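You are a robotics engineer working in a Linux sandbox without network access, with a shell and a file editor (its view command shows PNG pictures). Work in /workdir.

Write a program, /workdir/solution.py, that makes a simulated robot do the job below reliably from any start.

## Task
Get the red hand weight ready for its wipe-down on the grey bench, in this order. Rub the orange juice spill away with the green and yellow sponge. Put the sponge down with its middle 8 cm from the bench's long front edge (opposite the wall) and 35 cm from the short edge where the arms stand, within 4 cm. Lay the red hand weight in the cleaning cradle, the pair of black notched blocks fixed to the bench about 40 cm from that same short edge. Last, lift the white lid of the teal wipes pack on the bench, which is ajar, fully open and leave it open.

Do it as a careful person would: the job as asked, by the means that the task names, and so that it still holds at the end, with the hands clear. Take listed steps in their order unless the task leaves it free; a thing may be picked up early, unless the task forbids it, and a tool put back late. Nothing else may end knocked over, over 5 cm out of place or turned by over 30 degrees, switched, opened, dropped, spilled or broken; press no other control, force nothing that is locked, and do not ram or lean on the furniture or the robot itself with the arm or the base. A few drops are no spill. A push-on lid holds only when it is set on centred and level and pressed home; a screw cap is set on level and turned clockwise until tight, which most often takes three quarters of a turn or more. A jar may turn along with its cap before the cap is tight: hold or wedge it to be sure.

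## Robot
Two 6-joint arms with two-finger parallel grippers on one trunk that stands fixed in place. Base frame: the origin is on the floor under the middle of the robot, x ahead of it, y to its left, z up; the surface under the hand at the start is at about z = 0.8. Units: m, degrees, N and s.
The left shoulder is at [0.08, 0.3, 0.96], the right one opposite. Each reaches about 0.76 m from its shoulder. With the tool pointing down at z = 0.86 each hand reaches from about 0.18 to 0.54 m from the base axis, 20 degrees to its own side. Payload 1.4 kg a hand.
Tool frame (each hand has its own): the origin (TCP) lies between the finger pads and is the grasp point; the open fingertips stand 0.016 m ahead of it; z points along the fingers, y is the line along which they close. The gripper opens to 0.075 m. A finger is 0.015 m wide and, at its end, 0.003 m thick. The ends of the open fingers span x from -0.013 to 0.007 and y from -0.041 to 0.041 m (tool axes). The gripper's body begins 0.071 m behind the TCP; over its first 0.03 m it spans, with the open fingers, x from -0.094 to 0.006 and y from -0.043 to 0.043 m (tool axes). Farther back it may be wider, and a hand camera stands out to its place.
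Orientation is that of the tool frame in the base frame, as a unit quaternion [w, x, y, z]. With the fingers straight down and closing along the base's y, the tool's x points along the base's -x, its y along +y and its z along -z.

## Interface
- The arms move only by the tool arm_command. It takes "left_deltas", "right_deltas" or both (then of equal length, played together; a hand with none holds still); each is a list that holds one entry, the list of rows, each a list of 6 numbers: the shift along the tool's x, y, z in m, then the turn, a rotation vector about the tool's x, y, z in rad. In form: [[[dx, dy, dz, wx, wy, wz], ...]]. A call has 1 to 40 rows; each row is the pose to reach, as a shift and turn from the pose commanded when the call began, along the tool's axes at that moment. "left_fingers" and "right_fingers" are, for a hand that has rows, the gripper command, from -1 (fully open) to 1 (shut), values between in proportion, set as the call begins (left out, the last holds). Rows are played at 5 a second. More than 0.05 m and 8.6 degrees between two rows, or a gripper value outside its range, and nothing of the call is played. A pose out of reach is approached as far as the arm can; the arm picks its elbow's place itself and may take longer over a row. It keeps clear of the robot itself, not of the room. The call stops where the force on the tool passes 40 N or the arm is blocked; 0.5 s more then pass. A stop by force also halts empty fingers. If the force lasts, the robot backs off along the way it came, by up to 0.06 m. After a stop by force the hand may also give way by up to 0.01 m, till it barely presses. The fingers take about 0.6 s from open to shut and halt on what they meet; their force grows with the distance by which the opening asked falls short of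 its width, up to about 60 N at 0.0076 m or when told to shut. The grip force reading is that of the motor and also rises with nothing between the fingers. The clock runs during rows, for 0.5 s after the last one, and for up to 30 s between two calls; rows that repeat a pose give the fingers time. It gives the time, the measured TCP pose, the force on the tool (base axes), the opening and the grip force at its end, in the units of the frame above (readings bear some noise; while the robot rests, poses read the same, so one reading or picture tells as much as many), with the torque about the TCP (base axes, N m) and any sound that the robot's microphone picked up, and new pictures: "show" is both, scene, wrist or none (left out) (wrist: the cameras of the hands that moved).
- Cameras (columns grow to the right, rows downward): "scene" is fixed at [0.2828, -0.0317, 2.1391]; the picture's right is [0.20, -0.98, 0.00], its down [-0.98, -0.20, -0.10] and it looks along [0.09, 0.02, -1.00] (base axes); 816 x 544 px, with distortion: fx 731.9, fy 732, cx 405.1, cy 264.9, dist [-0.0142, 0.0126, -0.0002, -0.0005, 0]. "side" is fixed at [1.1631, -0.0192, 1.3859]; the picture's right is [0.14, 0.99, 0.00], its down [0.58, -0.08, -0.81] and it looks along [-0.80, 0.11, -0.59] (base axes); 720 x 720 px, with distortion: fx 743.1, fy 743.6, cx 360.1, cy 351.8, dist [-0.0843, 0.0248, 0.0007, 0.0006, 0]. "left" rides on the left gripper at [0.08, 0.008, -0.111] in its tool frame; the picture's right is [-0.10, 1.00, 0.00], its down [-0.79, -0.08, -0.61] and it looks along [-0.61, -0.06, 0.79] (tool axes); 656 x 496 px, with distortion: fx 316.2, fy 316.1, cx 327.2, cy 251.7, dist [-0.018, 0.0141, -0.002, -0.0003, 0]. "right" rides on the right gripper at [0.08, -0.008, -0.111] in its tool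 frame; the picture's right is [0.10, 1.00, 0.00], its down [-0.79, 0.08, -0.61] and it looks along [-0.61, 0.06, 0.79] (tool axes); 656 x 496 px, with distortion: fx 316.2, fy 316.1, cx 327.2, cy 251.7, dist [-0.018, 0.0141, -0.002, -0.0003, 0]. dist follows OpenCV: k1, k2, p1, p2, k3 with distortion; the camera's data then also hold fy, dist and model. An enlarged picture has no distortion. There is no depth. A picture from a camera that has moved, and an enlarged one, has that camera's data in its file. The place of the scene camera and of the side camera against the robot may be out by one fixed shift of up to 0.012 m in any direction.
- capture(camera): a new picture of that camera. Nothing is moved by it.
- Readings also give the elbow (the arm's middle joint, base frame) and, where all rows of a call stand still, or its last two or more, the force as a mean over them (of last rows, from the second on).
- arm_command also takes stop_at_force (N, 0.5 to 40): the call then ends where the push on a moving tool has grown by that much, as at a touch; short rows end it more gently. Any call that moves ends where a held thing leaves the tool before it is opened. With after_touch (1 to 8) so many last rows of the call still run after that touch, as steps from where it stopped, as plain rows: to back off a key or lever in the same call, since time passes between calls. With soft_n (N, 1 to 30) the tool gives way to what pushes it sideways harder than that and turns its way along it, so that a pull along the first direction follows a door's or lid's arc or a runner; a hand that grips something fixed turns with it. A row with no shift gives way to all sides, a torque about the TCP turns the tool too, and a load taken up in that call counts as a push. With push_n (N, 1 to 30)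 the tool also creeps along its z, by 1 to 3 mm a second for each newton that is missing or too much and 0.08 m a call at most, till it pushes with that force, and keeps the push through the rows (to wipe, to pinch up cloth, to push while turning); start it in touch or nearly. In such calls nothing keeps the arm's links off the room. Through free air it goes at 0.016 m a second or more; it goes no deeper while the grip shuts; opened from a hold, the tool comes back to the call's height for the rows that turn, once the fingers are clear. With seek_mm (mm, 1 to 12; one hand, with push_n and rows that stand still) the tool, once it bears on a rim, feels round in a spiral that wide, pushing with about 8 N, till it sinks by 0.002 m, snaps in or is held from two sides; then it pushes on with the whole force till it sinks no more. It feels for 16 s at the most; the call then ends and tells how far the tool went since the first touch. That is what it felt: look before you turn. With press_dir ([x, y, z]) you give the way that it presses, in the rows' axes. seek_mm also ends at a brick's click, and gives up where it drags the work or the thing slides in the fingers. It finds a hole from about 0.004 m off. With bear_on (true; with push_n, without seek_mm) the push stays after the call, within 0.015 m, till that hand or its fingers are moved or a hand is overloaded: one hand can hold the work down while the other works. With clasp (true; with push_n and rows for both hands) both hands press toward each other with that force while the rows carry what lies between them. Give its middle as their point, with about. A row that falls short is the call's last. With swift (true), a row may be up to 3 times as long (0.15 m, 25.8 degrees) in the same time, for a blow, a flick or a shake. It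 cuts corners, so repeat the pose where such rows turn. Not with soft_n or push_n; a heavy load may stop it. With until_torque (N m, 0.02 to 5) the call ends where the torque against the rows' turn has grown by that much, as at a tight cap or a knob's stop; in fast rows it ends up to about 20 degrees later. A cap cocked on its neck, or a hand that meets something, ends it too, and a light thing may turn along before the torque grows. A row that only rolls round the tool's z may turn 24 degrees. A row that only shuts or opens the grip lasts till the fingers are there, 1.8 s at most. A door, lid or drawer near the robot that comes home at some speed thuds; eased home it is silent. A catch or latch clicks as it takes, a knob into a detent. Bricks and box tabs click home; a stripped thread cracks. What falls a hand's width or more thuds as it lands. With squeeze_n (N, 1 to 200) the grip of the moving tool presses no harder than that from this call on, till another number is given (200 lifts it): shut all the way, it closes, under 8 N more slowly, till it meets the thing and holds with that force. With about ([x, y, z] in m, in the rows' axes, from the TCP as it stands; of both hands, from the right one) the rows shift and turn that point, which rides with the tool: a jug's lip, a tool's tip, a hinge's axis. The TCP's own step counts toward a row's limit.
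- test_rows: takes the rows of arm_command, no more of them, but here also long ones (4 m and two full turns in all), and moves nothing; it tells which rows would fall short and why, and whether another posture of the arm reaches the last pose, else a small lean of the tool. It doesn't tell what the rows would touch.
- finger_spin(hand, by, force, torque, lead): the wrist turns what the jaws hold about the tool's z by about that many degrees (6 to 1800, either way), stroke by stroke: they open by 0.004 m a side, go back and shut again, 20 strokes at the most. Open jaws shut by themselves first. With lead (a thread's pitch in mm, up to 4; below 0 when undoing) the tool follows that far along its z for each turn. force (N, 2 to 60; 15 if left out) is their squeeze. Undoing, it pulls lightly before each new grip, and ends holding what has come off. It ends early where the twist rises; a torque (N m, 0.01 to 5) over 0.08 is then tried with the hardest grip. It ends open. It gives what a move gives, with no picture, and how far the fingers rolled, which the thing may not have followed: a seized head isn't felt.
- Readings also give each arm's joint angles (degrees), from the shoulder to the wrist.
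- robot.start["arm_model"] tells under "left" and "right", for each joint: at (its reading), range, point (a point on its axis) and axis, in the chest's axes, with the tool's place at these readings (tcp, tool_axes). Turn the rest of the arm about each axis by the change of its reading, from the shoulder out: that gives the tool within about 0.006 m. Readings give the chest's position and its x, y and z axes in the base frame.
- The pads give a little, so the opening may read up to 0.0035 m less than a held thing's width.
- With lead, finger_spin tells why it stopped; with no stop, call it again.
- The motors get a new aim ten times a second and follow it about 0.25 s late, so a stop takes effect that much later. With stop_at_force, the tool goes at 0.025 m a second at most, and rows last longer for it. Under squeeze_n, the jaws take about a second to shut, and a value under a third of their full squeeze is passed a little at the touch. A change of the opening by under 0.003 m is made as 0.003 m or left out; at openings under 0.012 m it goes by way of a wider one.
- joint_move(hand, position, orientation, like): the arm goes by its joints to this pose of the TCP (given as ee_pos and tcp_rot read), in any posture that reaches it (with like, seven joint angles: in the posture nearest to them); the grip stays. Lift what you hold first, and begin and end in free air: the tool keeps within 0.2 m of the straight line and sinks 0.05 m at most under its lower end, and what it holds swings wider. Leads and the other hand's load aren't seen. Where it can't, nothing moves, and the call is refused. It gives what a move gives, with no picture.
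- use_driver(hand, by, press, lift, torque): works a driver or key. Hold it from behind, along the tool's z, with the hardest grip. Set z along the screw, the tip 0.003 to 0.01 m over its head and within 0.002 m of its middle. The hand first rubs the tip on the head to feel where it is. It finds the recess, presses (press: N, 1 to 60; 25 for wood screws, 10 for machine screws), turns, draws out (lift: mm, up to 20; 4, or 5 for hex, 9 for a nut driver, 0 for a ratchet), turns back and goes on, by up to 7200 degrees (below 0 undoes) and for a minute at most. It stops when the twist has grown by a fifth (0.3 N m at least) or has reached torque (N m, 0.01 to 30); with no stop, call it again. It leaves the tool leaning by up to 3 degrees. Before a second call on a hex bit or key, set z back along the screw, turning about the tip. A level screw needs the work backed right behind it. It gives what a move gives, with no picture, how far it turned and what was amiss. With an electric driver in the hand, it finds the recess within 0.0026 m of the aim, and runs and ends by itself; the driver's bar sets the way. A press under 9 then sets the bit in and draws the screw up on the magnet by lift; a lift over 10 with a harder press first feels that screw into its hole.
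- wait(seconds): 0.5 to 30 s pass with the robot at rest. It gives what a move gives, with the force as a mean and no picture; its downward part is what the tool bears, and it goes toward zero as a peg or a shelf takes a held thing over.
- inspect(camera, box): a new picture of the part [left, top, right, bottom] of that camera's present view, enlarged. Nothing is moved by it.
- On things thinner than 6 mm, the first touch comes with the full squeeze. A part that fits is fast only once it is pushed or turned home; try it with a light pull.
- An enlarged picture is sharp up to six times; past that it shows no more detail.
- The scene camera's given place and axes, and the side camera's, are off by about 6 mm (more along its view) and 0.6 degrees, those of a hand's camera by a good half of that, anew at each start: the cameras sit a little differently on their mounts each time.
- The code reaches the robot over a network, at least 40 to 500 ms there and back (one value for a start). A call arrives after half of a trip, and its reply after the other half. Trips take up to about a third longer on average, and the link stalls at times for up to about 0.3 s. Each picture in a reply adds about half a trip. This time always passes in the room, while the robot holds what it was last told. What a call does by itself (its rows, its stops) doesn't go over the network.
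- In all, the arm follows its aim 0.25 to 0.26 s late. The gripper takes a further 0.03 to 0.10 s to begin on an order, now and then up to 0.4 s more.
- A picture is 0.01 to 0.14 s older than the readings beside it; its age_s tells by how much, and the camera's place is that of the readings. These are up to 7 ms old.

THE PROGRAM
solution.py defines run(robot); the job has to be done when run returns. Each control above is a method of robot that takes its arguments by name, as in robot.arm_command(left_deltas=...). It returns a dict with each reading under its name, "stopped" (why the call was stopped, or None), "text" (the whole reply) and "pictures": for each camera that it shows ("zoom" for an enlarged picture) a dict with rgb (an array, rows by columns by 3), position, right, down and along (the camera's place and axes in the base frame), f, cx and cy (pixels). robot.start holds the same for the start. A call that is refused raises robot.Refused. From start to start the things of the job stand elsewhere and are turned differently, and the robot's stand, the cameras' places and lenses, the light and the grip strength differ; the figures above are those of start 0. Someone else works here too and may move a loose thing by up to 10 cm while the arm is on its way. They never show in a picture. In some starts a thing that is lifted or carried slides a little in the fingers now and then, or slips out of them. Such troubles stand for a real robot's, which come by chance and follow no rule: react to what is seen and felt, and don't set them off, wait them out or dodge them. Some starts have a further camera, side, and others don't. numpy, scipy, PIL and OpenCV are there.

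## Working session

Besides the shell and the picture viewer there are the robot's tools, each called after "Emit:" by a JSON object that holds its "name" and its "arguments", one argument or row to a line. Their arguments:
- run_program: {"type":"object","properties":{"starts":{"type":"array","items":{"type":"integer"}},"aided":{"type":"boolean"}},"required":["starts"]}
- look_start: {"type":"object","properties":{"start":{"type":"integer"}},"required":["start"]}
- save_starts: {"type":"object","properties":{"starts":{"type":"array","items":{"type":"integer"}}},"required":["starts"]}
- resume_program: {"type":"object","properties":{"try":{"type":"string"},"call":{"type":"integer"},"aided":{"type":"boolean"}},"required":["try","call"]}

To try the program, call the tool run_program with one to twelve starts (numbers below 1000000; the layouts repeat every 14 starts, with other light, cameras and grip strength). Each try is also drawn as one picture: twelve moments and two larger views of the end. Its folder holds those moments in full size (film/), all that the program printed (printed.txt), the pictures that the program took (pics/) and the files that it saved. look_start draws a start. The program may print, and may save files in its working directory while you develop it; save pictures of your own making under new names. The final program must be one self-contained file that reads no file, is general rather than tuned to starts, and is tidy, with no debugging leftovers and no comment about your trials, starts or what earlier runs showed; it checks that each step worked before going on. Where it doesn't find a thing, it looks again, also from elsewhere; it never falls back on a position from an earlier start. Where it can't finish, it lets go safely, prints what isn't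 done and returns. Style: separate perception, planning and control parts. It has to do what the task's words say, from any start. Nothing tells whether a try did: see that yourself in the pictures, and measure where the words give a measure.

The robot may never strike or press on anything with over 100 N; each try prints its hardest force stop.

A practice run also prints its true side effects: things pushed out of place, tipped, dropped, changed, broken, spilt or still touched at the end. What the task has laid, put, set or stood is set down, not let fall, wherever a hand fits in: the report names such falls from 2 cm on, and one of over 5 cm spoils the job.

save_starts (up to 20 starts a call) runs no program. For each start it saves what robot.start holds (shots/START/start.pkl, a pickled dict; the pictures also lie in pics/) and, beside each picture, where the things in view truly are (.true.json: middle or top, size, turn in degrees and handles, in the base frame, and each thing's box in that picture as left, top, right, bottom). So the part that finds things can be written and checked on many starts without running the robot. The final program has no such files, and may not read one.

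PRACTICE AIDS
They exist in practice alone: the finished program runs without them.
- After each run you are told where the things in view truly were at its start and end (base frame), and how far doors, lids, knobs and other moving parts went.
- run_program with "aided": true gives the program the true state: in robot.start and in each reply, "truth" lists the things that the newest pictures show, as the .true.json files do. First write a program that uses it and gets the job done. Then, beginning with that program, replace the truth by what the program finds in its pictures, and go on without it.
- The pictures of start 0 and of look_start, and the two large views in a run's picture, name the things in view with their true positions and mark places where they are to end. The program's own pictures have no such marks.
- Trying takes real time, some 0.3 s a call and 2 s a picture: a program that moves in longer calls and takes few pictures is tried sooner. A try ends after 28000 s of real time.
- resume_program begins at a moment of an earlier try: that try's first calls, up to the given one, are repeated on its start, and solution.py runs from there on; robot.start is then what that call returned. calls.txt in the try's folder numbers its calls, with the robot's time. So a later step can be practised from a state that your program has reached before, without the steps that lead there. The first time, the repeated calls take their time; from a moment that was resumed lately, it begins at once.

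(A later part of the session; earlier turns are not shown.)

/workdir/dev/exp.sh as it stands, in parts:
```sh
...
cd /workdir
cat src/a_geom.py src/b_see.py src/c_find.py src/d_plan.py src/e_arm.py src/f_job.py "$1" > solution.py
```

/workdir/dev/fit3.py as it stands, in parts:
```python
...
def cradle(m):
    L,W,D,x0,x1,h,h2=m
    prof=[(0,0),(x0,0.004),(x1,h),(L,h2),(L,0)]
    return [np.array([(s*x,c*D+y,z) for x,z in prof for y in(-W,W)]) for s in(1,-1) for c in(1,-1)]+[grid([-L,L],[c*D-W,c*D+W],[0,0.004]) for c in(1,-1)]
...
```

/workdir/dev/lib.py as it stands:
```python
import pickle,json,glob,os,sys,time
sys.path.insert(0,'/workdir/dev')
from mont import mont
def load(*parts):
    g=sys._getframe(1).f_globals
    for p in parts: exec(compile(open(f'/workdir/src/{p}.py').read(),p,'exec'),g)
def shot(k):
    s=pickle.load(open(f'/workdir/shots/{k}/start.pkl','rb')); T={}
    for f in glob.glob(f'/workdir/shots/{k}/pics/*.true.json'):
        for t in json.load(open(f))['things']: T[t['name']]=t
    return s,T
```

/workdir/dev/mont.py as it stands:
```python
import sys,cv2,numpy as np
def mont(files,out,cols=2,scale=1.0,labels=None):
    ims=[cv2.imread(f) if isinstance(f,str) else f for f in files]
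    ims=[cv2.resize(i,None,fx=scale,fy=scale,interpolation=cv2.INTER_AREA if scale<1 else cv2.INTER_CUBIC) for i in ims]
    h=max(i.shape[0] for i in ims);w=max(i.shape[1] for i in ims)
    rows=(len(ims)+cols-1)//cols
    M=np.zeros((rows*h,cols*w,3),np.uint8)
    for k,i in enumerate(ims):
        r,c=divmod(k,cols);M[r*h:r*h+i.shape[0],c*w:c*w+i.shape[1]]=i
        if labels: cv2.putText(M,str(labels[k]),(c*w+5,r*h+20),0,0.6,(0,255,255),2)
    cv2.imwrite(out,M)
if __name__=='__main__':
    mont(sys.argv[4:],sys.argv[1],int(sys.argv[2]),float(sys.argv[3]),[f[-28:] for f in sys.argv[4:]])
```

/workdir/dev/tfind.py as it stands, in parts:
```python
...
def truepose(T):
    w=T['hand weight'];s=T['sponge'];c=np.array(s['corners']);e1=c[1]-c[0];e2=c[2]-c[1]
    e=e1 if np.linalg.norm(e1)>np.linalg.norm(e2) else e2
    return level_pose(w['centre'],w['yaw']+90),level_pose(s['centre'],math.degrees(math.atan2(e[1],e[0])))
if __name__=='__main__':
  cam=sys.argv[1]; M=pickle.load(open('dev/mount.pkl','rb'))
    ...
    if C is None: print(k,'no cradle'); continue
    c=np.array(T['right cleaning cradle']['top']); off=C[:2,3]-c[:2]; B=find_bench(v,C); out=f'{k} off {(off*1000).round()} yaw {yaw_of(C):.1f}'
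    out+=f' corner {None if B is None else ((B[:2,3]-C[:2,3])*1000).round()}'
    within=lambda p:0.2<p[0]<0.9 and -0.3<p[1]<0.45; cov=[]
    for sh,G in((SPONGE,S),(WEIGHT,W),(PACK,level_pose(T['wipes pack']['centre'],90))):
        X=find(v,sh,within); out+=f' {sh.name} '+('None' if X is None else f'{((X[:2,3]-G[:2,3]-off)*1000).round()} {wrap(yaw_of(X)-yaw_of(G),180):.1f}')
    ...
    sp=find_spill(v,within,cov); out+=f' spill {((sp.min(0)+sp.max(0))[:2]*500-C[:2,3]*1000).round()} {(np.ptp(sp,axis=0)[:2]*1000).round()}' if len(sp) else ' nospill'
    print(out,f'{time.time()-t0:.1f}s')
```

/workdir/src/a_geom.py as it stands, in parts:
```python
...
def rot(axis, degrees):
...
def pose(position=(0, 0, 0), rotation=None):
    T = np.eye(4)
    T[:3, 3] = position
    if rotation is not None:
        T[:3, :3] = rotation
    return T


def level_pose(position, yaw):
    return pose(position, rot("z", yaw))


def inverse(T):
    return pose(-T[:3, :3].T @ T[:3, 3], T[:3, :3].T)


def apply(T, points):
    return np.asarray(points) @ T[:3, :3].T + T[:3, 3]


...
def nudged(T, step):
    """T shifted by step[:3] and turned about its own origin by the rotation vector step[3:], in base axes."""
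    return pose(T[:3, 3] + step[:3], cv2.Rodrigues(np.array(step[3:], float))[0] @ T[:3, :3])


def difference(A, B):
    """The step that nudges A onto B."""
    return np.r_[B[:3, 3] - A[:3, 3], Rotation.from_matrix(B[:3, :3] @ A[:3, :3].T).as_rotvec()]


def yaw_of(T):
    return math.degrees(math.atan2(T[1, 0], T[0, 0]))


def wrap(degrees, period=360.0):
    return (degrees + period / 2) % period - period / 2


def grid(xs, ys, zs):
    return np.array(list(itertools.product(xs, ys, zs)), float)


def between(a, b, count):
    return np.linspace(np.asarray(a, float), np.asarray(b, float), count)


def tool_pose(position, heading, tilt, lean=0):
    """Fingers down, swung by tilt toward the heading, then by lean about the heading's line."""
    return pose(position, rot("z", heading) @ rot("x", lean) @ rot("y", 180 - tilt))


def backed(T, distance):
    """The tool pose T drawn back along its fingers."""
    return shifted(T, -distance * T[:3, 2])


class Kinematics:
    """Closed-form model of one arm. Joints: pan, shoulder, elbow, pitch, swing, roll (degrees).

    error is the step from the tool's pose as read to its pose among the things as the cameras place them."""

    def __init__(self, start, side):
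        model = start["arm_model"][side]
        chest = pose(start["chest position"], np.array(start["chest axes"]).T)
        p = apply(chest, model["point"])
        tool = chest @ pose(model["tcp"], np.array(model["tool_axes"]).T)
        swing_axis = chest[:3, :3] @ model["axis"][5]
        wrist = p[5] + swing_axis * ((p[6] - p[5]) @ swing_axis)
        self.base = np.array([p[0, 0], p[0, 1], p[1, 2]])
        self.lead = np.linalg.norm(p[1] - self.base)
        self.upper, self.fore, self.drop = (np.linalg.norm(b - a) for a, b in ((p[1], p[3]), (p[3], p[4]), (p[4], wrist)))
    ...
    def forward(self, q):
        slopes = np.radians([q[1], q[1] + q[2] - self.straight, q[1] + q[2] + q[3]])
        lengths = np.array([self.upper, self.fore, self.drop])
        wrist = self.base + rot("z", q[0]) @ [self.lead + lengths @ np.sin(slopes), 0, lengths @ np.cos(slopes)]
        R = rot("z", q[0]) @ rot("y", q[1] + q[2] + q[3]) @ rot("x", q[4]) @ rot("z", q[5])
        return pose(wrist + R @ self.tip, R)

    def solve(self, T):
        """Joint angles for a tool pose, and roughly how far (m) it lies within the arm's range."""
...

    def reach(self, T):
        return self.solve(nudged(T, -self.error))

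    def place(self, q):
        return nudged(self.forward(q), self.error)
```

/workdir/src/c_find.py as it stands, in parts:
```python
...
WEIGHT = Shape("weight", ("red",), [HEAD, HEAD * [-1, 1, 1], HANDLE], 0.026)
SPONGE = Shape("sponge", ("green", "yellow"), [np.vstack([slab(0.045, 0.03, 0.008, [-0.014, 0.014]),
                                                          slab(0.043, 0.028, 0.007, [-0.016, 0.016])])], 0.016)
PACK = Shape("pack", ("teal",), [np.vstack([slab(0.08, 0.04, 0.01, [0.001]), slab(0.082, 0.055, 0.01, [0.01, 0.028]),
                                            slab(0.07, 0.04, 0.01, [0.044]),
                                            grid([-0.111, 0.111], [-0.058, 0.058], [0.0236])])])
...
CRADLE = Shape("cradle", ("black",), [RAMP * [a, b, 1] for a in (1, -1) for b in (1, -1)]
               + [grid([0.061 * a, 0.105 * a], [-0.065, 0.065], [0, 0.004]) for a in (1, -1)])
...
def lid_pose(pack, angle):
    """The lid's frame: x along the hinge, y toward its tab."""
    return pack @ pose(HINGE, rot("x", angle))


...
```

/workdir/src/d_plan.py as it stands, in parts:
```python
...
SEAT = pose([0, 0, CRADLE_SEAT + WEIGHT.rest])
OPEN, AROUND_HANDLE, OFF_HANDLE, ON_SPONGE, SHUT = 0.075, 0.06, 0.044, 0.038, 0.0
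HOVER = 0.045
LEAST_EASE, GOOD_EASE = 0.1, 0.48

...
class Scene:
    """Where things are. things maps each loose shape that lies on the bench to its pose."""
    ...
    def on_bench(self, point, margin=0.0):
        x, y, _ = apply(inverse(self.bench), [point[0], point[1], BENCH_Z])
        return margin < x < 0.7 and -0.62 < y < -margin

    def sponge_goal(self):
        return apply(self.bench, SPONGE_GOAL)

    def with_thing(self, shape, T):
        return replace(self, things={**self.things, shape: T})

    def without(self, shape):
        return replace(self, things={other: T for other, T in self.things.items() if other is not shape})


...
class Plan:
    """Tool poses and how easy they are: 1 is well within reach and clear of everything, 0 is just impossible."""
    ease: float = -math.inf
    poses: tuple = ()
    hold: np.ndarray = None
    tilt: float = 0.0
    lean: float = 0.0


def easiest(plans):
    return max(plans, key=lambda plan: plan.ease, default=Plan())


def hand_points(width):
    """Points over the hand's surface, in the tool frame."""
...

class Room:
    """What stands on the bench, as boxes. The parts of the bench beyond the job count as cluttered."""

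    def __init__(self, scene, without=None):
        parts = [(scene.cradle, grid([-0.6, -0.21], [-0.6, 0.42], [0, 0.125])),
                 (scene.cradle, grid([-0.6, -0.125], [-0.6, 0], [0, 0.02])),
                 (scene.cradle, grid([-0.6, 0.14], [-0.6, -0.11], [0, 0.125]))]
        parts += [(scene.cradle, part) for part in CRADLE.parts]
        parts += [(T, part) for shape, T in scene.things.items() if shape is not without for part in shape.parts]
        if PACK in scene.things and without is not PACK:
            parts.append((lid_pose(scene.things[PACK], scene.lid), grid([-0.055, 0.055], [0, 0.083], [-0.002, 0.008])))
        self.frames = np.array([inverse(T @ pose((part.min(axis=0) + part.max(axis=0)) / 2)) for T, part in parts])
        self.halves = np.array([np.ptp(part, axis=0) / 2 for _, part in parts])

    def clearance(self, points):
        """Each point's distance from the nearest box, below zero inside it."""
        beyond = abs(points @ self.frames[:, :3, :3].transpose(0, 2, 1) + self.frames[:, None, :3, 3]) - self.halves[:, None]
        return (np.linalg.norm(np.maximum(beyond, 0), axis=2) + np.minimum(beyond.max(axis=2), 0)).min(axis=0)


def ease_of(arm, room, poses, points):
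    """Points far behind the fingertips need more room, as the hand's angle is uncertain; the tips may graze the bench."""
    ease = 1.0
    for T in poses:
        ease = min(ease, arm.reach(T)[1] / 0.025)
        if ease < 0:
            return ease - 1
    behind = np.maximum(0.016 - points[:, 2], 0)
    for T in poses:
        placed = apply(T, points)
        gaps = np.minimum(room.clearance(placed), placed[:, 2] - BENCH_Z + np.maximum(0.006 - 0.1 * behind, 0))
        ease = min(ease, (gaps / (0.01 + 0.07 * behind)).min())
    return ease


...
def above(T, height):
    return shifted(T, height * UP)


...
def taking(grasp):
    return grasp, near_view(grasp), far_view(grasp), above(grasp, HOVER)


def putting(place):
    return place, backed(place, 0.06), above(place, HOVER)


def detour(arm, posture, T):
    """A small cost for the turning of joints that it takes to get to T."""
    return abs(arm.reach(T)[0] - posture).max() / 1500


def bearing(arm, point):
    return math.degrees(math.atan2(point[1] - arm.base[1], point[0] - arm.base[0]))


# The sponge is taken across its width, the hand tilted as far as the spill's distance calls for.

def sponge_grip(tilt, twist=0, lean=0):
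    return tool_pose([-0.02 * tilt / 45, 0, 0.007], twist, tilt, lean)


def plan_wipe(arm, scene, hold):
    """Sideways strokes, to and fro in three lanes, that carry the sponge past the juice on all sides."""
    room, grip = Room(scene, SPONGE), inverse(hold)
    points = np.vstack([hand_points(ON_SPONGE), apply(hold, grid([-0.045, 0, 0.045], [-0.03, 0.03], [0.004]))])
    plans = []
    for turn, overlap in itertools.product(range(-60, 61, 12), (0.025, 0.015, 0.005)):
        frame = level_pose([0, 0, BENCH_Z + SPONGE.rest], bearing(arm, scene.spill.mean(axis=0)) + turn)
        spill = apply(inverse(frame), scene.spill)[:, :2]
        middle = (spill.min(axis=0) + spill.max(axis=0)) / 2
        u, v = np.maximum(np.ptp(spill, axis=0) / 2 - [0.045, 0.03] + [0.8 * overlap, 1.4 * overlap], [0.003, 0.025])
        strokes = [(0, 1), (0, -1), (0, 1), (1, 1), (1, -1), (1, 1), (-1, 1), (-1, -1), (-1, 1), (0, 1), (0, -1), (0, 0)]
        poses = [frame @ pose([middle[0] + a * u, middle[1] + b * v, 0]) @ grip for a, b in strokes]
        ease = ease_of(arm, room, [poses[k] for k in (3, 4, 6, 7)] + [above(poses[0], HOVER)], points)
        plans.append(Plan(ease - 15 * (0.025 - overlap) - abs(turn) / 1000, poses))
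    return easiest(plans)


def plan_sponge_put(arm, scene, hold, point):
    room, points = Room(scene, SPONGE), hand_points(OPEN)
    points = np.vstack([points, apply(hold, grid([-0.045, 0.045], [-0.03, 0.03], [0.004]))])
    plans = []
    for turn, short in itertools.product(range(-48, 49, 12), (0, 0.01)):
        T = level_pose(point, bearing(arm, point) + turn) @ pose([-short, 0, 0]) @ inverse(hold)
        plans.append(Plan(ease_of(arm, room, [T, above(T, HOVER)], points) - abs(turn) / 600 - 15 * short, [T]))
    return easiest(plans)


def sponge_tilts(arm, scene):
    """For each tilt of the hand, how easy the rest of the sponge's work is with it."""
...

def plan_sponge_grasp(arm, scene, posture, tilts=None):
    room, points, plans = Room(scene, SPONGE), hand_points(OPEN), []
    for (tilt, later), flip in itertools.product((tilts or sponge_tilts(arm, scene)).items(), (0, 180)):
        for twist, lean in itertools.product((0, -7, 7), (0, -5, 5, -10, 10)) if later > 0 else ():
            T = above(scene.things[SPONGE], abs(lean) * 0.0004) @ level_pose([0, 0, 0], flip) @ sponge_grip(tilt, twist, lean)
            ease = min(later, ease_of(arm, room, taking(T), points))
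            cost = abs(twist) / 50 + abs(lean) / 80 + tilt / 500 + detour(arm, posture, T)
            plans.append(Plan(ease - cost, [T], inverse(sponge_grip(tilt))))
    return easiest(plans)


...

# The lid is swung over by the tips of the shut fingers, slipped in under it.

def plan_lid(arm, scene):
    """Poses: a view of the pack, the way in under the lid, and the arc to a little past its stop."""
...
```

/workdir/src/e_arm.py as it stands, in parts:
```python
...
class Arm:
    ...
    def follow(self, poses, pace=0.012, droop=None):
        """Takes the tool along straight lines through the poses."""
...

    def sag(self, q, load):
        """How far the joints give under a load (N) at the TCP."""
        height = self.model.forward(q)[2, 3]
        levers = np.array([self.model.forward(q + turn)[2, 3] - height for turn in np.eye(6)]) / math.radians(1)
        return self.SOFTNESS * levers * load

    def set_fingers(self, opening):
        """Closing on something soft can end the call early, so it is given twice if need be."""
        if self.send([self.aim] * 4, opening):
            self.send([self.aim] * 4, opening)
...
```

```bash
cd /workdir && cat > dev/t4.py <<'E'
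import sys,pickle; sys.path.insert(0,'dev')
from lib import *
load('a_geom')
np.set_printoptions(precision=2,suppress=True,linewidth=220)
run=sys.argv[1]; k=int(run.split('start')[1])
s,T=shot(k%14); M={side:Kinematics(s,side) for side in('left','right')}
L=pickle.load(open(run+'/log.pkl','rb'))
S=np.array([.72,.72,.72,5.73,5.73,5.73]); R=[]
for e in L:
    if e['kind']=='send':
        m=M[e['side']]; q=m.solve(e['read'])[0]; a=m.solve(e['aim'])[0]
        T=m.forward(q); J=np.array([difference(T,m.forward(q+0.1*t)) for t in np.eye(6)])/math.radians(0.1)
        d=S*(J@np.r_[e['F'],e['M']])
        est=m.forward(q-d)
        if e['n']<86: R.append(a-q+d)
        if e['n']>76 or e['n']<12: print(e['n'],e['side'][0],'droop',a-q,'from wrench',-d,'aim err',(difference(e['aim'],est)[:3]*1000).round())
R=np.array(R); print(R.mean(0),R.std(0))
E
python3 dev/t4.py runs/008_start1 | head -45;  python3 dev/t4.py runs/008_start1 | tail -1
```

```text
1 l droop [-0.46 -0.5   0.64 -0.13 -0.08 -0.41] from wrench [-0.1  -0.03  0.46  3.93  0.87 -0.51] aim err [-12. -11.  -4.]
2 r droop [-0.02 -0.69  1.03 -0.41 -0.34  0.04] from wrench [-0.02  0.32  0.75  2.78  0.14 -0.27] aim err [-11.  -2.  -4.]
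5 l droop [-0.4  -0.58  0.69 -0.22 -0.05 -0.51] from wrench [ 0.1   0.23  0.79  4.71 -0.17 -0.04] aim err [-18. -11.  -7.]
6 l droop [-0.1   0.63 -0.58 -0.4   0.35  0.52] from wrench [-0.03 -0.76 -1.52 -7.85  0.36  1.31] aim err [35.  6. 27.]
8 l droop [-0.1   0.23  0.36 -0.37 -0.44 -0.01] from wrench [-0.64  0.66  1.15  5.25  1.38 -1.04] aim err [-28. -13. -11.]
9 l droop [-0.12 -0.19  0.39 -0.19 -0.21 -0.22] from wrench [-0.   -0.28 -0.41 -1.77  0.24 -0.24] aim err [11.  1.  7.]
10 l droop [-0.09 -0.62  0.47 -0.08 -0.09 -0.47] from wrench [-0.15  0.26  0.71  4.17  0.35 -0.67] aim err [-20.  -4. -12.]
11 l droop [-0.09 -0.98  0.46  0.08  0.02 -0.26] from wrench [-0.27  0.45  1.06  5.9   0.79 -0.99] aim err [-29.  -7. -18.]
77 r droop [ 0.05 -0.07  0.41  0.47 -0.16 -0.06] from wrench [-0.08  0.1   0.34  2.44 -0.1   0.36] aim err [-3. -7. -4.]
78 r droop [ 0.04 -0.09  0.43  0.32  0.19 -0.17] from wrench [ 0.36  0.76  1.2   6.34 -0.87  0.02] aim err [-22. -22. -20.]
79 r droop [ 0.07 -4.7  -2.57 -1.62 -0.74  0.37] from wrench [ 0.38 -4.44 -2.36 -2.38 -2.52  1.01] aim err [-7.  5. -1.]
80 r droop [ 0.19 -5.2  -2.74 -3.27 -1.48  0.58] from wrench [ -0.    -4.81  -3.68 -11.1   -1.76   0.99] aim err [17. 23. 23.]
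81 r droop [ 0.19 -5.42 -2.14 -4.81 -2.09  0.57] from wrench [ 0.2  -4.79 -3.38 -9.11 -2.52  0.95] aim err [ 8. 16. 14.]
83 r droop [-0.08 -3.25 -3.5  -9.05 -0.59 -1.53] from wrench [ -0.24  -5.67  -6.02 -28.82   0.75  -5.03] aim err [ 25.   3. 133.]
84 r droop [-0.15 -3.38 -3.7  -9.32 -0.08 -1.88] from wrench [ -0.56  -5.15  -5.07 -23.23   1.49  -4.3 ] aim err [24. -2. 91.]
86 r droop [0. 0. 0. 0. 0. 0.] from wrench [ 0.24 -1.38 -0.61 -0.9  -0.86 -0.55] aim err [ 6.  8. 22.]
87 r droop [ 0.04 -0.55 -1.15  1.69  0.03  0.03] from wrench [-0.05 -2.89 -1.92 -5.97  0.21 -1.94] aim err [29.  9. 55.]
88 r droop [-0.09 -0.19 -0.86  1.19  0.02 -0.03] from wrench [-0.13 -1.22  0.13  4.29  0.54 -0.19] aim err [-11.  -7.  -4.]
89 r droop [-0.06  0.03 -0.31  0.41  0.04 -0.  ] from wrench [ 0.24 -0.78 -0.03  1.63 -0.35 -0.47] aim err [-5.  3.  4.]
90 r droop [-0.03  0.11  0.44  3.14  0.07  0.81] from wrench [ 0.1  -0.78 -0.59 -2.44 -0.35 -0.87] aim err [22. 11. 34.]
91 r droop [-0.26  1.05 -0.64  5.32 -0.04  0.75] from wrench [-0.07  0.08  1.38  8.4  -0.41  1.16] aim err [-19.  -3. -12.]
92 r droop [-0.24  2.08 -3.84  7.26 -0.15  0.76] from wrench [-0.15 -0.92 -0.71 -2.38 -0.04 -0.47] aim err [19.  7. 37.]
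93 r droop [ 2.48  5.77 -9.28 10.35  3.14  3.1 ] from wrench [-0.05  0.48  1.59  7.08  0.43  0.49] aim err [-29.  -3. -31.]
96 r droop [ 2.62  6.07 -9.57 10.34  3.24  2.86] from wrench [-0.22  0.06  0.52  3.31  1.24 -0.29] aim err [-11.  -7. -24.]
97 r droop [ 0.05  0.84 -8.7  17.9  -3.36  6.63] from wrench [ 0.3   0.27 -0.47 -2.67 -2.23  0.85] aim err [10. 13. -5.]
98 r droop [-0.14  0.83 -7.67 16.13 -3.98  5.43] from wrench [-0.36 -0.2   0.65  3.89  2.02 -0.92] aim err [ 10. -19. -12.]
99 r droop [ 0.    0.84 -7.36 15.4  -3.98  5.27] from wrench [-0.54  0.29  0.74  2.9   1.2  -0.65] aim err [ 11. -18. -14.]
101 r droop [ 0.33  0.84 -7.78 15.04 -3.75  5.62] from wrench [ 0.61 -0.49 -1.01 -3.82 -0.89  0.74] aim err [17. 18.  4.]
102 r droop [ 0.29  0.9  -8.14 15.19 -3.84  5.78] from wrench [ 0.38 -0.22 -0.4  -1.62 -0.64  0.58] aim err [13.  6. -6.]
103 r droop [ 0.3   1.01 -8.51 15.45 -3.84  6.02] from wrench [ 0.35 -0.44 -0.68 -2.58 -0.13  0.84] aim err [15.  8. -2.]
105 r droop [-0.03  2.27 -8.57 14.45 -4.16  5.06] from wrench [ 0.98 -0.34 -1.21 -5.43 -2.31  1.26] aim err [11. 28.  5.]
106 r droop [-0.31  1.88 -7.87 13.69 -4.45  4.19] from wrench [ 1.03 -0.35 -1.23 -5.57 -2.33  1.21] aim err [10. 31.  6.]
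107 r droop [-0.45  1.52 -7.38 13.77 -4.8   4.21] from wrench [-0.51  0.16  0.65  3.06  1.53 -0.8 ] aim err [ 10. -17. -11.]
108 r droop [-0.45  1.2  -7.3  14.2  -4.99  4.44] from wrench [-0.7   0.26  0.9   4.24  1.85 -1.14] aim err [ 10. -23. -14.]
110 r droop [ 0.05  0.78 -6.   14.13 -3.76  5.15] from wrench [ 0.09  0.6   0.11 -0.67 -1.98  0.27] aim err [11.  7. -6.]
111 r droop [ 0.33  0.29 -5.53 14.53 -3.23  5.39] from wrench [-0.14  0.53  0.72  2.17 -0.17  0.  ] aim err [ 10.  -7. -12.]
112 r droop [ 0.45 -0.24 -5.73 14.9  -3.05  5.4 ] from wrench [ 0.18 -0.03 -0.18 -0.75 -0.11  0.37] aim err [17.  7. -3.]
113 r droop [ 0.5  -0.67 -5.99 15.04 -3.15  5.48] from wrench [-0.08 -0.15  0.4   2.14  1.32 -0.49] aim err [ 13. -10. -11.]
114 r droop [ 0.01  0.91 -5.88 13.58 -3.24  4.74] from wrench [ 0.25 -0.16 -0.95 -4.43 -1.71  0.9 ] aim err [20. 22. 16.]
115 r droop [-0.01  0.46 -5.6  13.57 -3.07  4.69] from wrench [ 0.1  -0.11 -0.81 -4.06 -1.13  0.89] aim err [21. 19. 13.]
116 r droop [-0.36  2.21 -7.29 12.31 -3.14  3.65] from wrench [ 0.   -0.74 -1.11 -4.22  0.27  0.28] aim err [22. 14. 17.]
117 r droop [-0.53  4.87 -7.79 11.09 -3.    2.31] from wrench [ 0.2  -0.05 -0.96 -5.95 -1.01  0.56] aim err [24. 22. 29.]
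118 r droop [-0.5   4.65 -6.3   9.38 -2.57  1.95] from wrench [  0.14  -0.78  -1.82 -10.5   -0.57   1.26] aim err [47. 36. 55.]
119 r droop [-0.26  4.15 -4.57  7.73 -2.59  1.72] from wrench [ 0.24  0.36 -0.41 -4.71 -1.17  0.63] aim err [28. 20. 27.]
120 r droop [-0.08  4.54 -8.89 10.32 -2.13  2.  ] from wrench [ 0.05 -0.75 -0.49 -0.7   0.57  0.21] aim err [14.  1. 11.]
[ 0.05  0.22  0.06  1.34 -0.1   0.08] [0.25 0.8  0.92 6.02 0.72 0.64]
```

```bash
cd /workdir && cp -r src src_v1 && python3 - <<'E'
import re
p='src/a_geom.py'; s=open(p).read()
s=s.replace('''    error is the step from the tool's pose as read to its pose among the things as the cameras place them."""
''','''    error is the step from the tool's pose as read to its pose among the things as the cameras place them."""

    SOFTNESS = np.array([0.72, 0.72, 0.72, 5.73, 5.73, 5.73])  # degrees per N m
''')
s=s.replace('''    def reach(self, T):
        return self.solve(nudged(T, -self.error))
''','''    def sag(self, q, load):
        """The turn of the joints' aim that makes up for a downward load (N) on the TCP."""
        height = self.forward(q)[2, 3]
        levers = np.array([self.forward(q + turn)[2, 3] - height for turn in np.eye(6)]) / math.radians(1)
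        return self.SOFTNESS * levers * load

    def reach(self, T):
        return self.solve(nudged(T, -self.error))
''')
s=s.replace('''        return nudged(self.forward(q), self.error)
''','''        return nudged(self.forward(q), self.error)

    def line(self, poses):
        """Postures along straight lines from the first pose through the others."""
        postures = []
        for A, B in zip(poses, poses[1:]):
            step = difference(A, B)
            shares = np.linspace(0, 1, 2 + int(np.linalg.norm(step[:3]) / 0.008))[1:]
            postures += [self.reach(nudged(A, share * step))[0] for share in shares]
        return postures
''')
open(p,'w').write(s)

p='src/d_plan.py'; s=open(p).read()
s=s.replace('''    poses: tuple = ()
    hold: np.ndarray = None
    tilt: float = 0.0
    lean: float = 0.0
''','''    poses: tuple = ()
    opening: float = OPEN
    hold: np.ndarray = None
    tilt: float = 0.0
    lean: float = 0.0
    then: "Plan" = None
''')
a=s.index('class Room:'); b=s.index('def ease_of')
s=s[:a]+'''class Boxes:
    """Boxes round parts, each given as a frame and points in it."""

    def __init__(self, parts):
        self.frames = np.array([inverse(T @ pose((part.min(axis=0) + part.max(axis=0)) / 2)) for T, part in parts])
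        self.halves = np.array([np.ptp(part, axis=0) / 2 for _, part in parts])

    def clearance(self, points):
        """Each point's distance from the nearest box, below zero inside it."""
        beyond = abs(points @ self.frames[:, :3, :3].transpose(0, 2, 1) + self.frames[:, None, :3, 3]) - self.halves[:, None]
        return (np.linalg.norm(np.maximum(beyond, 0), axis=2) + np.minimum(beyond.max(axis=2), 0)).min(axis=0)


def room_of(scene, without=None):
    """What stands on the bench. The parts of the bench beyond the job count as cluttered."""
    parts = [(scene.cradle, grid([-0.6, -0.21], [-0.6, 0.42], [0, 0.125])),
             (scene.cradle, grid([-0.6, -0.125], [-0.6, 0], [0, 0.02])),
             (scene.cradle, grid([-0.6, 0.14], [-0.6, -0.11], [0, 0.125]))]
    parts += [(scene.cradle, part) for part in CRADLE.parts]
    parts += [(T, part) for shape, T in scene.things.items() if shape is not without for part in shape.parts]
    if without is not PACK:
        parts.append((lid_pose(scene.things[PACK], scene.lid), grid([-0.055, 0.055], [0, 0.083], [-0.002, 0.008])))
    return Boxes(parts)


'''+s[b:]
s=s.replace('Room(','room_of(')
a=s.index('def plan_sponge_grasp'); b=s.index('# The lid is swung over')
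s=s[:a]+'''def plan_sponge_grasp(arm, scene, posture, tilts):
    room, points, plans = room_of(scene, SPONGE), hand_points(OPEN), []
    for (tilt, later), flip in itertools.product(tilts.items(), (0, 180)):
        for twist, lean in itertools.product((0, -7, 7), (0, -5, 5, -10, 10)) if later > 0 else ():
            T = above(scene.things[SPONGE], abs(lean) * 0.0004) @ level_pose([0, 0, 0], flip) @ sponge_grip(tilt, twist, lean)
            ease = min(later, ease_of(arm, room, taking(T), points))
            cost = abs(twist) / 50 + abs(lean) / 80 + tilt / 500 + detour(arm, posture, T)
            plans.append(Plan(ease - cost, [T], hold=inverse(sponge_grip(tilt))))
    return easiest(plans)


def plan_sponge_turn(arm, scene, posture, tilts):
    """A push with shut fingers on one end of the sponge's near side that swings it round to where it can be taken."""
    sponge, room, plans = scene.things[SPONGE], room_of(scene, SPONGE), []
    outward = bearing(arm, sponge[:3, 3])
    frame = level_pose(sponge[:3, 3], outward + wrap(yaw_of(sponge) + 90 - outward, 180))
    for end, angle in itertools.product((1, -1), (35, 50, 65)):
        pivot = frame @ pose([0, -0.024 * end, 0])
        after = pivot @ level_pose([0, 0, 0], -0.8 * end * angle) @ inverse(pivot) @ sponge
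        if not scene.on_bench(after[:3, 3], 0.025) or room.clearance(apply(after, SPONGE_TOP)).min() < 0:
            continue
        grasp = plan_sponge_grasp(arm, scene.with_thing(SPONGE, after), posture, tilts)
        for tilt in (15, 25, 35, 45):
            touch = np.array([-0.034 - 0.016 * math.sin(math.radians(tilt)), 0.057 * end, 0.008])
            poses = [pivot @ tool_pose(touch - [0.012, 0, 0], 0, tilt)]
            poses += [pivot @ tool_pose(rot("z", -end * a) @ touch, -end * a / 2, tilt) for a in np.linspace(0, angle, 8)]
            ease = ease_of(arm, room, poses[::4] + list(taking(poses[0])), hand_points(SHUT))
            plans.append(Plan(min(ease, grasp.ease) - angle / 500, poses, then=grasp))
    return easiest(plans)


def plan_sponge(arm, scene, posture):
    """A grasp of the sponge, or else a push that turns it, with the grasp that can then follow."""
    tilts = sponge_tilts(arm, scene)
    grasp = plan_sponge_grasp(arm, scene, posture, tilts)
    turn = Plan() if grasp.ease > GOOD_EASE else plan_sponge_turn(arm, scene, posture, tilts)
    return turn if turn.ease > max(LEAST_EASE, grasp.ease + 0.2) else grasp


def sponge_sweep(arm, scene, plan):
    """Points that the hand and the sponge pass through in all the work that begins with this plan."""
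    grasp = plan.then or plan
    held = [grasp.poses[0], *plan_sponge_put(arm, scene, grasp.hold, scene.sponge_goal()).poses]
    if len(scene.spill):
        held += plan_wipe(arm, scene, grasp.hold).poses
    return np.vstack([apply(T, hand_points(OPEN)) for T in [*taking(grasp.poses[0]), *plan.poses[::2], *held]]
                     + [apply(T @ grasp.hold, SPONGE_TOP) for T in held])


# The weight is taken by its handle: the hand's tilt along it stays, its lean round it is free.

def weight_grip(T, flip, tilt, lean):
    return backed(level_pose(T[:3, 3], yaw_of(T) + flip) @ tool_pose([0, 0, 0], 0, tilt, lean), 0.002)


def weight_puts(arm, scene, target, tilt, leans):
    room, points = room_of(scene, WEIGHT), hand_points(OFF_HANDLE)
    places = [(lean, weight_grip(target, flip, tilt, lean)) for flip in (0, 180) for lean in leans]
    return [Plan(ease_of(arm, room, putting(T), points), [T], tilt=tilt, lean=lean) for lean, T in places]


def cradle_puts(arm, scene):
    """For each tilt of the hand, the ways to lay the weight in the cradle."""
    return {tilt: weight_puts(arm, scene, scene.cradle @ SEAT, tilt, range(-55, 56, 5)) for tilt in range(-10, 36, 5)}


def flattest(puts, lean):
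    """The easiest of these ways for a weight taken with that lean, preferring one that lays it on a flat of its heads."""
    return easiest(replace(put, ease=put.ease - abs(wrap(put.lean - lean, 60)) / 200) for put in puts if put.ease > 0)


def weight_grasps(arm, scene, tilts, leans):
    """With much lean the fingers open less, or the lower one would meet the bench."""
    room, T = room_of(scene, WEIGHT), scene.things[WEIGHT]
    for lean in leans:
        opening = AROUND_HANDLE if abs(lean) < 28 else OFF_HANDLE
        points, cost = hand_points(opening), abs(lean) / 300 + 12 * (AROUND_HANDLE - opening)
        for flip, tilt in itertools.product((0, 180), tilts):
            grasp = weight_grip(T, flip, tilt, lean)
            ease = ease_of(arm, room, taking(grasp), points)
            if ease > 0:
                yield Plan(ease - cost, [grasp], opening, inverse(grasp) @ T, tilt, lean)


def plan_weight_grasp(arm, scene, posture, puts=None):
    """A grasp with which this arm can go on to the cradle; the poses are the grasp and the place."""
    puts = puts or cradle_puts(arm, scene)
    plans = []
    for grasp in weight_grasps(arm, scene, [tilt for tilt in puts if easiest(puts[tilt]).ease > 0], range(-54, 55, 6)):
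        put = flattest(puts[grasp.tilt], grasp.lean)
        plans.append(replace(grasp, ease=min(grasp.ease, put.ease) - detour(arm, posture, grasp.poses[0]), poses=grasp.poses + put.poses))
    return easiest(plans)


def plan_weight_move(arm, scene, posture, target, grasps=None):
    """A grasp with which this arm can lay the weight at the target; the poses are the grasp and the place."""
    plans = []
    for grasp in grasps or weight_grasps(arm, scene, MOVE_TILTS, MOVE_LEANS):
        put = easiest(weight_puts(arm, scene, target, grasp.tilt, [grasp.lean]))
        cost = detour(arm, posture, grasp.poses[0]) + detour(arm, arm.reach(grasp.poses[0])[0], put.poses[0])
        plans.append(replace(grasp, ease=min(grasp.ease, put.ease) - cost, poses=grasp.poses + put.poses))
    return easiest(plans)


def free_spots(scene, toward, keep_off):
    """Poses for the weight on bare bench, clear of the points keep_off; first those near to an arm and pointing at it."""
    room, body = room_of(scene, WEIGHT), grid(np.linspace(-0.083, 0.083, 6), [-0.03, 0.03], [-0.015])
    middles = apply(scene.bench, grid(np.arange(0.04, 0.36, 0.02), np.arange(-0.5, -0.04, 0.02), [WEIGHT.rest]))
    spots = itertools.product(middles, (0, 18, -18, 36, -36, 60, -60, 90))
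    for middle, turn in sorted(spots, key=lambda spot: np.linalg.norm(spot[0] - toward.base) + abs(spot[1]) / 1500):
        T = level_pose(middle, bearing(toward, middle) + turn)
        points = apply(T, body)
        if (room.clearance(points).min() > 0.02 and all(scene.on_bench(point, 0.008) for point in points)
                and Boxes([(T, part) for part in WEIGHT.parts]).clearance(keep_off).min(initial=1) > 0.012):
            yield T


def plan_staging(giver, taker, scene, keep_off):
    """Where the giver is to lay the weight, clear of the points keep_off, for the taker to bring it to the cradle.

    Gives the pose, or None, and the ease of the two moves."""
    grasps = list(weight_grasps(giver, scene, MOVE_TILTS, MOVE_LEANS))
    puts = cradle_puts(taker, scene)
    best, score = (None, -math.inf, -math.inf), -math.inf
    for target in itertools.islice(free_spots(scene, taker, keep_off), 150 if grasps else 0):
        move = plan_weight_move(giver, scene, facing(giver, scene.things[WEIGHT]), target, grasps).ease
        if move > LEAST_EASE:
            onward = plan_weight_grasp(taker, scene.with_thing(WEIGHT, target), facing(taker, target), puts).ease
            merit = min(move, GOOD_EASE) + np.clip(onward, 0, GOOD_EASE)
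            if merit > score:
                best, score = (target, move, onward), merit
            if min(move, onward) > GOOD_EASE:
                break
    return best


'''+s[b:]
s=s.replace('''def bearing(arm, point):
    return math.degrees(math.atan2(point[1] - arm.base[1], point[0] - arm.base[0]))
''','''def bearing(arm, point):
    return math.degrees(math.atan2(point[1] - arm.base[1], point[0] - arm.base[0]))


def facing(arm, T):
    """A plain posture with the hand over the place of T."""
    return arm.reach(tool_pose(T[:3, 3], bearing(arm, T[:3, 3]), 25))[0]
''')
s=s.replace("grid([-0.045, 0, 0.045], [-0.03, 0.03], [0.004])","SPONGE_TOP").replace("grid([-0.045, 0.045], [-0.03, 0.03], [0.004])","SPONGE_TOP")
s=s.replace("HOVER = 0.045\n","SPONGE_TOP = grid(np.linspace(-0.045, 0.045, 4), [-0.03, 0, 0.03], [0.004])\nMOVE_TILTS, MOVE_LEANS = range(-10, 36, 9), (-12, 0, 12)\nHOVER = 0.045\n")
open(p,'w').write(s)
E
cat > dev/tplan.py <<'E'
from lib import *
load('a_geom','b_see','c_find','d_plan')
from tfind import truepose
def truescene(k):
    s,T=shot(k); W,S=truepose(T); c=np.array(T['right cleaning cradle']['top'])*[1,1,0]+[0,0,.8]
    sp=c+[-.08,.2,0]+np.array([(.038*math.cos(a),.044*math.sin(a),0) for a in np.arange(0,6.28,.3)])
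    return s,Scene(pose(c+[-.4,.4,0]),level_pose(c,90),{WEIGHT:W,SPONGE:S,PACK:level_pose([*T['wipes pack']['centre'][:2],.8],90)},sp)
def desc(arm,p):
    if not len(p.poses): return 'none'
    T=p.poses[0]; return f'{p.ease:.2f} q{arm.reach(T)[0].round().astype(int)} tilt {math.degrees(math.acos(-T[2,2])):.0f}'+(' TURN' if p.then else '')
def P(T): return 'None' if T is None else f'{T[:2,3].round(2)} {yaw_of(T):.0f}'
def study(s,sc,name):
    L,R=Kinematics(s,'left'),Kinematics(s,'right'); t0=time.time()
    ql=L.solve(tool_pose([.3,.5,1],40,20))[0]; qr=R.solve(tool_pose([.3,-.3,1.02],0,20))[0]
    p=plan_sponge(L,sc,ql); o=f'{name} S {P(sc.things[SPONGE])} W {P(sc.things[WEIGHT])}: '+desc(L,p); e1=p.ease
    if p.ease<GOOD_EASE:
        bare=plan_sponge(L,sc.without(WEIGHT),ql); o+=f' bare {bare.ease:.2f}'
        if bare.ease>max(0,p.ease)+0.1:
            sw=sponge_sweep(L,sc.without(WEIGHT),bare); opts=[(g,*plan_staging(g,R,sc,sw)) for g in (L,R)]
            for g,t,a,b in opts: o+=f' | {"LR"[g is R]} {P(t)} {a:.2f} {b:.2f}'+('' if t is None else f' -> {plan_sponge(L,sc.with_thing(WEIGHT,t),ql).ease:.2f}')
            g,t,a,b=max(opts,key=lambda x:min(x[2],GOOD_EASE)+np.clip(x[3],0,GOOD_EASE))
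            if t is not None: sc=sc.with_thing(WEIGHT,t); e1=min(a,plan_sponge(L,sc,ql).ease)
    print(o,f'{time.time()-t0:.1f}s'); t0=time.time()
    sc=replace(sc.with_thing(SPONGE,level_pose(sc.sponge_goal(),-5)),spill=np.zeros((0,3))); puts=cradle_puts(R,sc)
    p=plan_weight_grasp(R,sc,qr,puts); o='      weight '+desc(R,p); e2=p.ease
    if p.ease>0:
        qs=[R.reach(T)[0] for T in p.poses]; o+=f' t{p.tilt} l{p.lean} put {qs[1].round()} sag '+str([round(1000*np.linalg.norm((R.forward(q+R.sag(q,9.8))-R.forward(q))[:3,3])) for q in qs])
    if p.ease<GOOD_EASE:
        t,a,b=plan_staging(L,R,sc,np.zeros((0,3))); o+=f' STAGE {P(t)} {a:.2f} {b:.2f}'; e2=max(e2,min(a,b))
    sc=sc.with_thing(WEIGHT,sc.cradle@SEAT)
    print(o,'regrasp',round(plan_weight_grasp(R,sc,qr,puts).ease,2),'lid',round(plan_lid(R,sc).ease,2),f'{time.time()-t0:.1f}s',flush=True)
    return e1,e2
if __name__=='__main__':
  for k in map(int,sys.argv[1:]) if sys.argv[1:] else range(14): study(*truescene(k),k)
E
cd dev && timeout 550 python3 tplan.py
```

```text
0 S [0.56 0.28] 73 W [0.44 0.16] -10: 0.60 q[ -7  50  67  52 -24 -78] tilt 25 0.4s
      weight 0.60 q[54 57 60 31 24 62] tilt 39 t35 l18 put [ 19.  62.  61.  10. -22. -74.] sag [84, 116] regrasp 0.4 lid 1.0 0.5s
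1 S [0.56 0.29] -34 W [0.35 0.18] -119: 0.90 q[ 3 39 90 26 17 33] tilt 30 0.6s
      weight 0.72 q[ 54  50  73  22 -14   1] tilt 37 t35 l12 put [ 19.  61.  61.  10. -22. -74.] sag [73, 116] regrasp 0.4 lid 1.0 0.6s
2 S [0.64 0.24] -61 W [0.45 0.12] 92: 0.07 q[ 3 61 53 43 40 56] tilt 45 bare 0.73 | L [ 0.37 -0.13] 89 0.89 0.67 -> 0.73 | R [0.39 0.17] 91 0.23 0.62 -> 0.73 4.7s
      weight 0.67 q[ 34  18 120  26  -1 -56] tilt 16 t10 l-12 put [ 18.  69.  48.  16.  24. 103.] sag [36, 125] regrasp 0.29 lid 1.0 0.4s
3 S [0.62 0.23] -9 W [0.38 0.14] 62: 0.76 q[-7 51 69 29  1  2] tilt 30 0.4s
      weight 0.78 q[ 49  46  80  21 -17  -4] tilt 37 t35 l12 put [ 14.  61.  59.  19. -26. -77.] sag [69, 106] regrasp 0.51 lid 1.0 0.4s
4 S [0.65 0.22] 17 W [0.42 0.17] 31: 0.49 q[ -9  60  53  38  -9 -25] tilt 30 0.4s
      weight 0.78 q[52 54 65 24  3 24] tilt 37 t35 l12 put [ 14.  61.  59.  19. -26. -77.] sag [83, 106] regrasp 0.51 lid 1.0 0.4s
5 S [0.6  0.29] -67 W [0.42 0.21] -18: 0.30 q[10 59 56 53 44 73] tilt 45 bare 0.77 | L [ 0.37 -0.12] 90 0.92 0.57 -> 0.77 | R None -inf -inf 1.6s
      weight 0.57 q[ 36  25 109  38  -1 -55] tilt 8 t5 l-6 put [ 22.  71.  49.   8.  23. 103.] sag [28, 134] regrasp 0.23 lid 0.99 0.3s
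6 S [0.67 0.24] -86 W [0.43 0.12] 126: 0.37 q[-12  46  86   4 -12 -12] tilt 45 TURN bare 0.46 0.7s
      weight 0.63 q[ 51  56  59  45  -5 -75] tilt 21 t10 l-18 put [ 18.  69.  48.  16.  24. 103.] sag [66, 125] regrasp 0.29 lid 1.0 0.3s
7 S [0.47 0.14] 61 W [0.36 0.15] -84: 0.67 q[-29  39  88  48 -30 -91] tilt 30 0.3s
      weight 0.75 q[ 50  55  62  41 -28 -38] tilt 35 t35 l6 put [ 14.  61.  59.  19. -26. -77.] sag [60, 106] regrasp 0.51 lid 1.0 0.6s
8 S [0.57 0.16] -7 W [0.38 0.1 ] 113: 0.03 q[-13  36 100   3   8  -6] tilt 41 bare 0.72 | L [ 0.37 -0.12] 90 0.91 0.69 -> 0.72 | R [ 0.37 -0.12] 90 0.89 0.69 -> 0.72 2.4s
      weight 0.69 q[ 39  19 121  23   7 -53] tilt 19 t5 l-18 put [11. 67. 50. 19. 13. 98.] sag [38, 121] regrasp 0.33 lid 1.0 0.4s
9 S [0.39 0.16] 61 W [0.42 0.05] 180: 0.23 q[-35  24 113  42 -35 -98] tilt 35 bare 0.58 | L [0.44 0.04] 6 0.97 0.83 -> 0.42 | R [0.44 0.04] 6 0.96 0.83 -> 0.42 5.5s
      weight 0.81 q[38 54 60 51 -5 33] tilt 16 t10 l12 put [ 16.  62.  54.  28.  -0. -77.] sag [47, 98] regrasp 0.55 lid 1.0 0.4s
10 S [0.68 0.26] -81 W [0.48 0.27] 103: -2.34 q[ 3 80 14 68 32 75] tilt 36 bare 0.51 | L [ 0.37 -0.12] 90 0.88 0.57 -> 0.51 | R None -inf -inf 1.9s
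      weight 0.57 q[ 36  25 109  38  -1 -55] tilt 8 t5 l-6 put [ 22.  71.  49.   8.  23. 103.] sag [28, 134] regrasp 0.23 lid 0.99 0.3s
11 S [0.52 0.12] -5 W [0.44 0.27] -78: 0.20 q[-24  34 102  11 -10 -15] tilt 35 bare 0.60 | L [ 0.37 -0.12] 90 0.88 0.57 -> 0.60 | R None -inf -inf 1.8s
      weight 0.57 q[ 36  25 109  38  -1 -55] tilt 8 t5 l-6 put [ 22.  71.  49.   8.  23. 103.] sag [28, 134] regrasp 0.23 lid 0.99 0.4s
12 S [0.42 0.25] -71 W [0.41 0.09] 12: 0.64 q[  8  22 122  26  44  75] tilt 45 0.2s
      weight 0.65 q[49 39 93 13 12 37] tilt 37 t35 l12 put [ 13.  70.  48.  13. -25. -80.] sag [73, 125] regrasp 0.29 lid 1.0 0.3s
13 S [0.62 0.16] -68 W [0.38 0.14] -71: 0.85 q[-4 58 60 39 39 55] tilt 45 0.3s
      weight 0.73 q[ 50  48  76  27 -24 -57] tilt 37 t35 l-12 put [  9.  59.  63.  19. -30. -82.] sag [72, 102] regrasp 0.55 lid 1.0 0.4s
```

```bash
cd /workdir && python3 - <<'E'
p='src/d_plan.py'; s=open(p).read()
a=s.index('def free_spots'); b=s.index('# The lid is swung over')
s=s[:a]+'''def free_spots(scene, toward, keep_off):
    """Poses for the weight on bare bench, clear of the points keep_off; first those near to an arm and pointing at it.

    Places that would have the weight carried over the pack are left out."""
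    room, body = room_of(scene, WEIGHT), grid(np.linspace(-0.083, 0.083, 6), [-0.03, 0.03], [-0.015])
    pack, ends = Boxes([(scene.things[PACK], PACK.parts[0])]), (scene.things[WEIGHT][:3, 3], apply(scene.cradle, SEAT[:3, 3]))
    middles = apply(scene.bench, grid(np.arange(0.05, 0.38, 0.02), np.arange(-0.51, -0.04, 0.02), [WEIGHT.rest]))
    middles = [middle for middle in middles if all(pack.clearance(between(middle, end, 20)).min() > -0.01 for end in ends)]
    spots = itertools.product(middles, (0, 18, -18, 36, -36, 60, -60, 90))
    for middle, turn in sorted(spots, key=lambda spot: np.linalg.norm(spot[0] - toward.base) + abs(spot[1]) / 1500):
        T = level_pose(middle, bearing(toward, middle) + turn)
        points = apply(T, body)
        if (room.clearance(points).min() > 0.02 and all(scene.on_bench(point, 0.008) for point in points)
                and Boxes([(T, part) for part in WEIGHT.parts]).clearance(keep_off).min(initial=1) > 0.012):
            yield T


def plan_staging(giver, taker, scene, keep_off):
    """A move that lays the weight clear of the points keep_off, if it can be where the taker can bring it to the cradle.

    The plan's pose is the weight's new one; then is the taker's plan."""
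    grasps = list(weight_grasps(giver, scene, MOVE_TILTS, MOVE_LEANS))
    puts, plans = cradle_puts(taker, scene), [Plan(then=Plan())]
    for target in itertools.islice(free_spots(scene, taker, keep_off), 120 if grasps else 0):
        move = plan_weight_move(giver, scene, facing(giver, scene.things[WEIGHT]), target, grasps)
        if move.ease > LEAST_EASE:
            onward = plan_weight_grasp(taker, scene.with_thing(WEIGHT, target), facing(taker, target), puts)
            plans.append(Plan(move.ease, [target], then=onward))
            if min(move.ease, onward.ease) > GOOD_EASE + 0.1:
                break
    return max(plans, key=staging_merit)


def staging_merit(plan):
    return min(plan.ease, GOOD_EASE + 0.1) + np.clip(plan.then.ease, 0, GOOD_EASE + 0.1) / 2


'''+s[b:]
open(p,'w').write(s)
p='dev/tplan.py'; s=open(p).read()
s=s.replace("opts=[(g,*plan_staging(g,R,sc,sw)) for g in (L,R)]","opts=[(g,*un(plan_staging(g,R,sc,sw))) for g in (L,R)]").replace("t,a,b=plan_staging(L,R,sc,np.zeros((0,3)))","t,a,b=un(plan_staging(L,R,sc,np.zeros((0,3))))").replace("def study","def un(p): return (p.poses[0] if len(p.poses) else None,p.ease,p.then.ease)\ndef study")
open(p,'w').write(s)
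E
cd dev && timeout 550 python3 tplan.py 2 5 8 9 10 11
```

```text
2 S [0.64 0.24] -61 W [0.45 0.12] 92: 0.07 q[ 3 61 53 43 40 56] tilt 45 bare 0.73 | L [0.38 0.12] 89 0.95 0.66 -> 0.73 | R [0.4  0.16] 90 0.23 0.62 -> 0.73 5.3s
      weight 0.64 q[ 45  54  65  41 -31 -34] tilt 37 t35 l12 put [ 13.  70.  48.  13. -25. -80.] sag [56, 125] regrasp 0.29 lid 1.0 0.4s
5 S [0.6  0.29] -67 W [0.42 0.21] -18: 0.30 q[10 59 56 53 44 73] tilt 45 bare 0.77 | L [0.38 0.17] 92 0.95 0.62 -> 0.77 | R None -inf -inf 2.0s
      weight 0.59 q[ 52  56  60  36 -22 -34] tilt 35 t35 l0 put [ 18.  71.  48.   5. -20. -78.] sag [69, 133] regrasp 0.23 lid 0.99 0.3s
8 S [0.57 0.16] -7 W [0.38 0.1 ] 113: 0.03 q[-13  36 100   3   8  -6] tilt 41 bare 0.72 | L [0.38 0.05] 84 0.96 0.70 -> 0.72 | R [0.38 0.05] 84 0.92 0.70 -> 0.72 2.7s
      weight 0.68 q[ 40  41  87  32 -31 -35] tilt 37 t35 l12 put [  8.  67.  53.  12. -29. -83.] sag [49, 121] regrasp 0.33 lid 1.0 0.5s
9 S [0.39 0.16] 61 W [0.42 0.05] 180: 0.23 q[-35  24 113  42 -35 -98] tilt 35 bare 0.58 | L [0.45 0.05] 24 0.96 0.82 -> 0.42 | R [0.45 0.05] 24 0.95 0.82 -> 0.42 5.9s
      weight 0.79 q[40 40 92 12  0 20] tilt 37 t35 l12 put [  9.  59.  63.  19. -30. -82.] sag [74, 102] regrasp 0.55 lid 1.0 0.6s
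10 S [0.68 0.26] -81 W [0.48 0.27] 103: -2.34 q[ 3 80 14 68 32 75] tilt 36 bare 0.51 | L [0.38 0.17] 92 0.94 0.62 -> 0.51 | R None -inf -inf 2.3s
      weight 0.59 q[ 52  56  60  36 -22 -34] tilt 35 t35 l0 put [ 18.  71.  48.   5. -20. -78.] sag [69, 133] regrasp 0.23 lid 0.99 0.3s
11 S [0.52 0.12] -5 W [0.44 0.27] -78: 0.20 q[-24  34 102  11 -10 -15] tilt 35 bare 0.60 | L [0.42 0.17] 89 0.94 0.58 -> 0.59 | R None -inf -inf 2.1s
      weight 0.56 q[ 50  59  55  34 -17 -35] tilt 35 t35 l-6 put [ 18.  71.  48.   5. -20. -78.] sag [77, 133] regrasp 0.23 lid 0.99 0.4s
```

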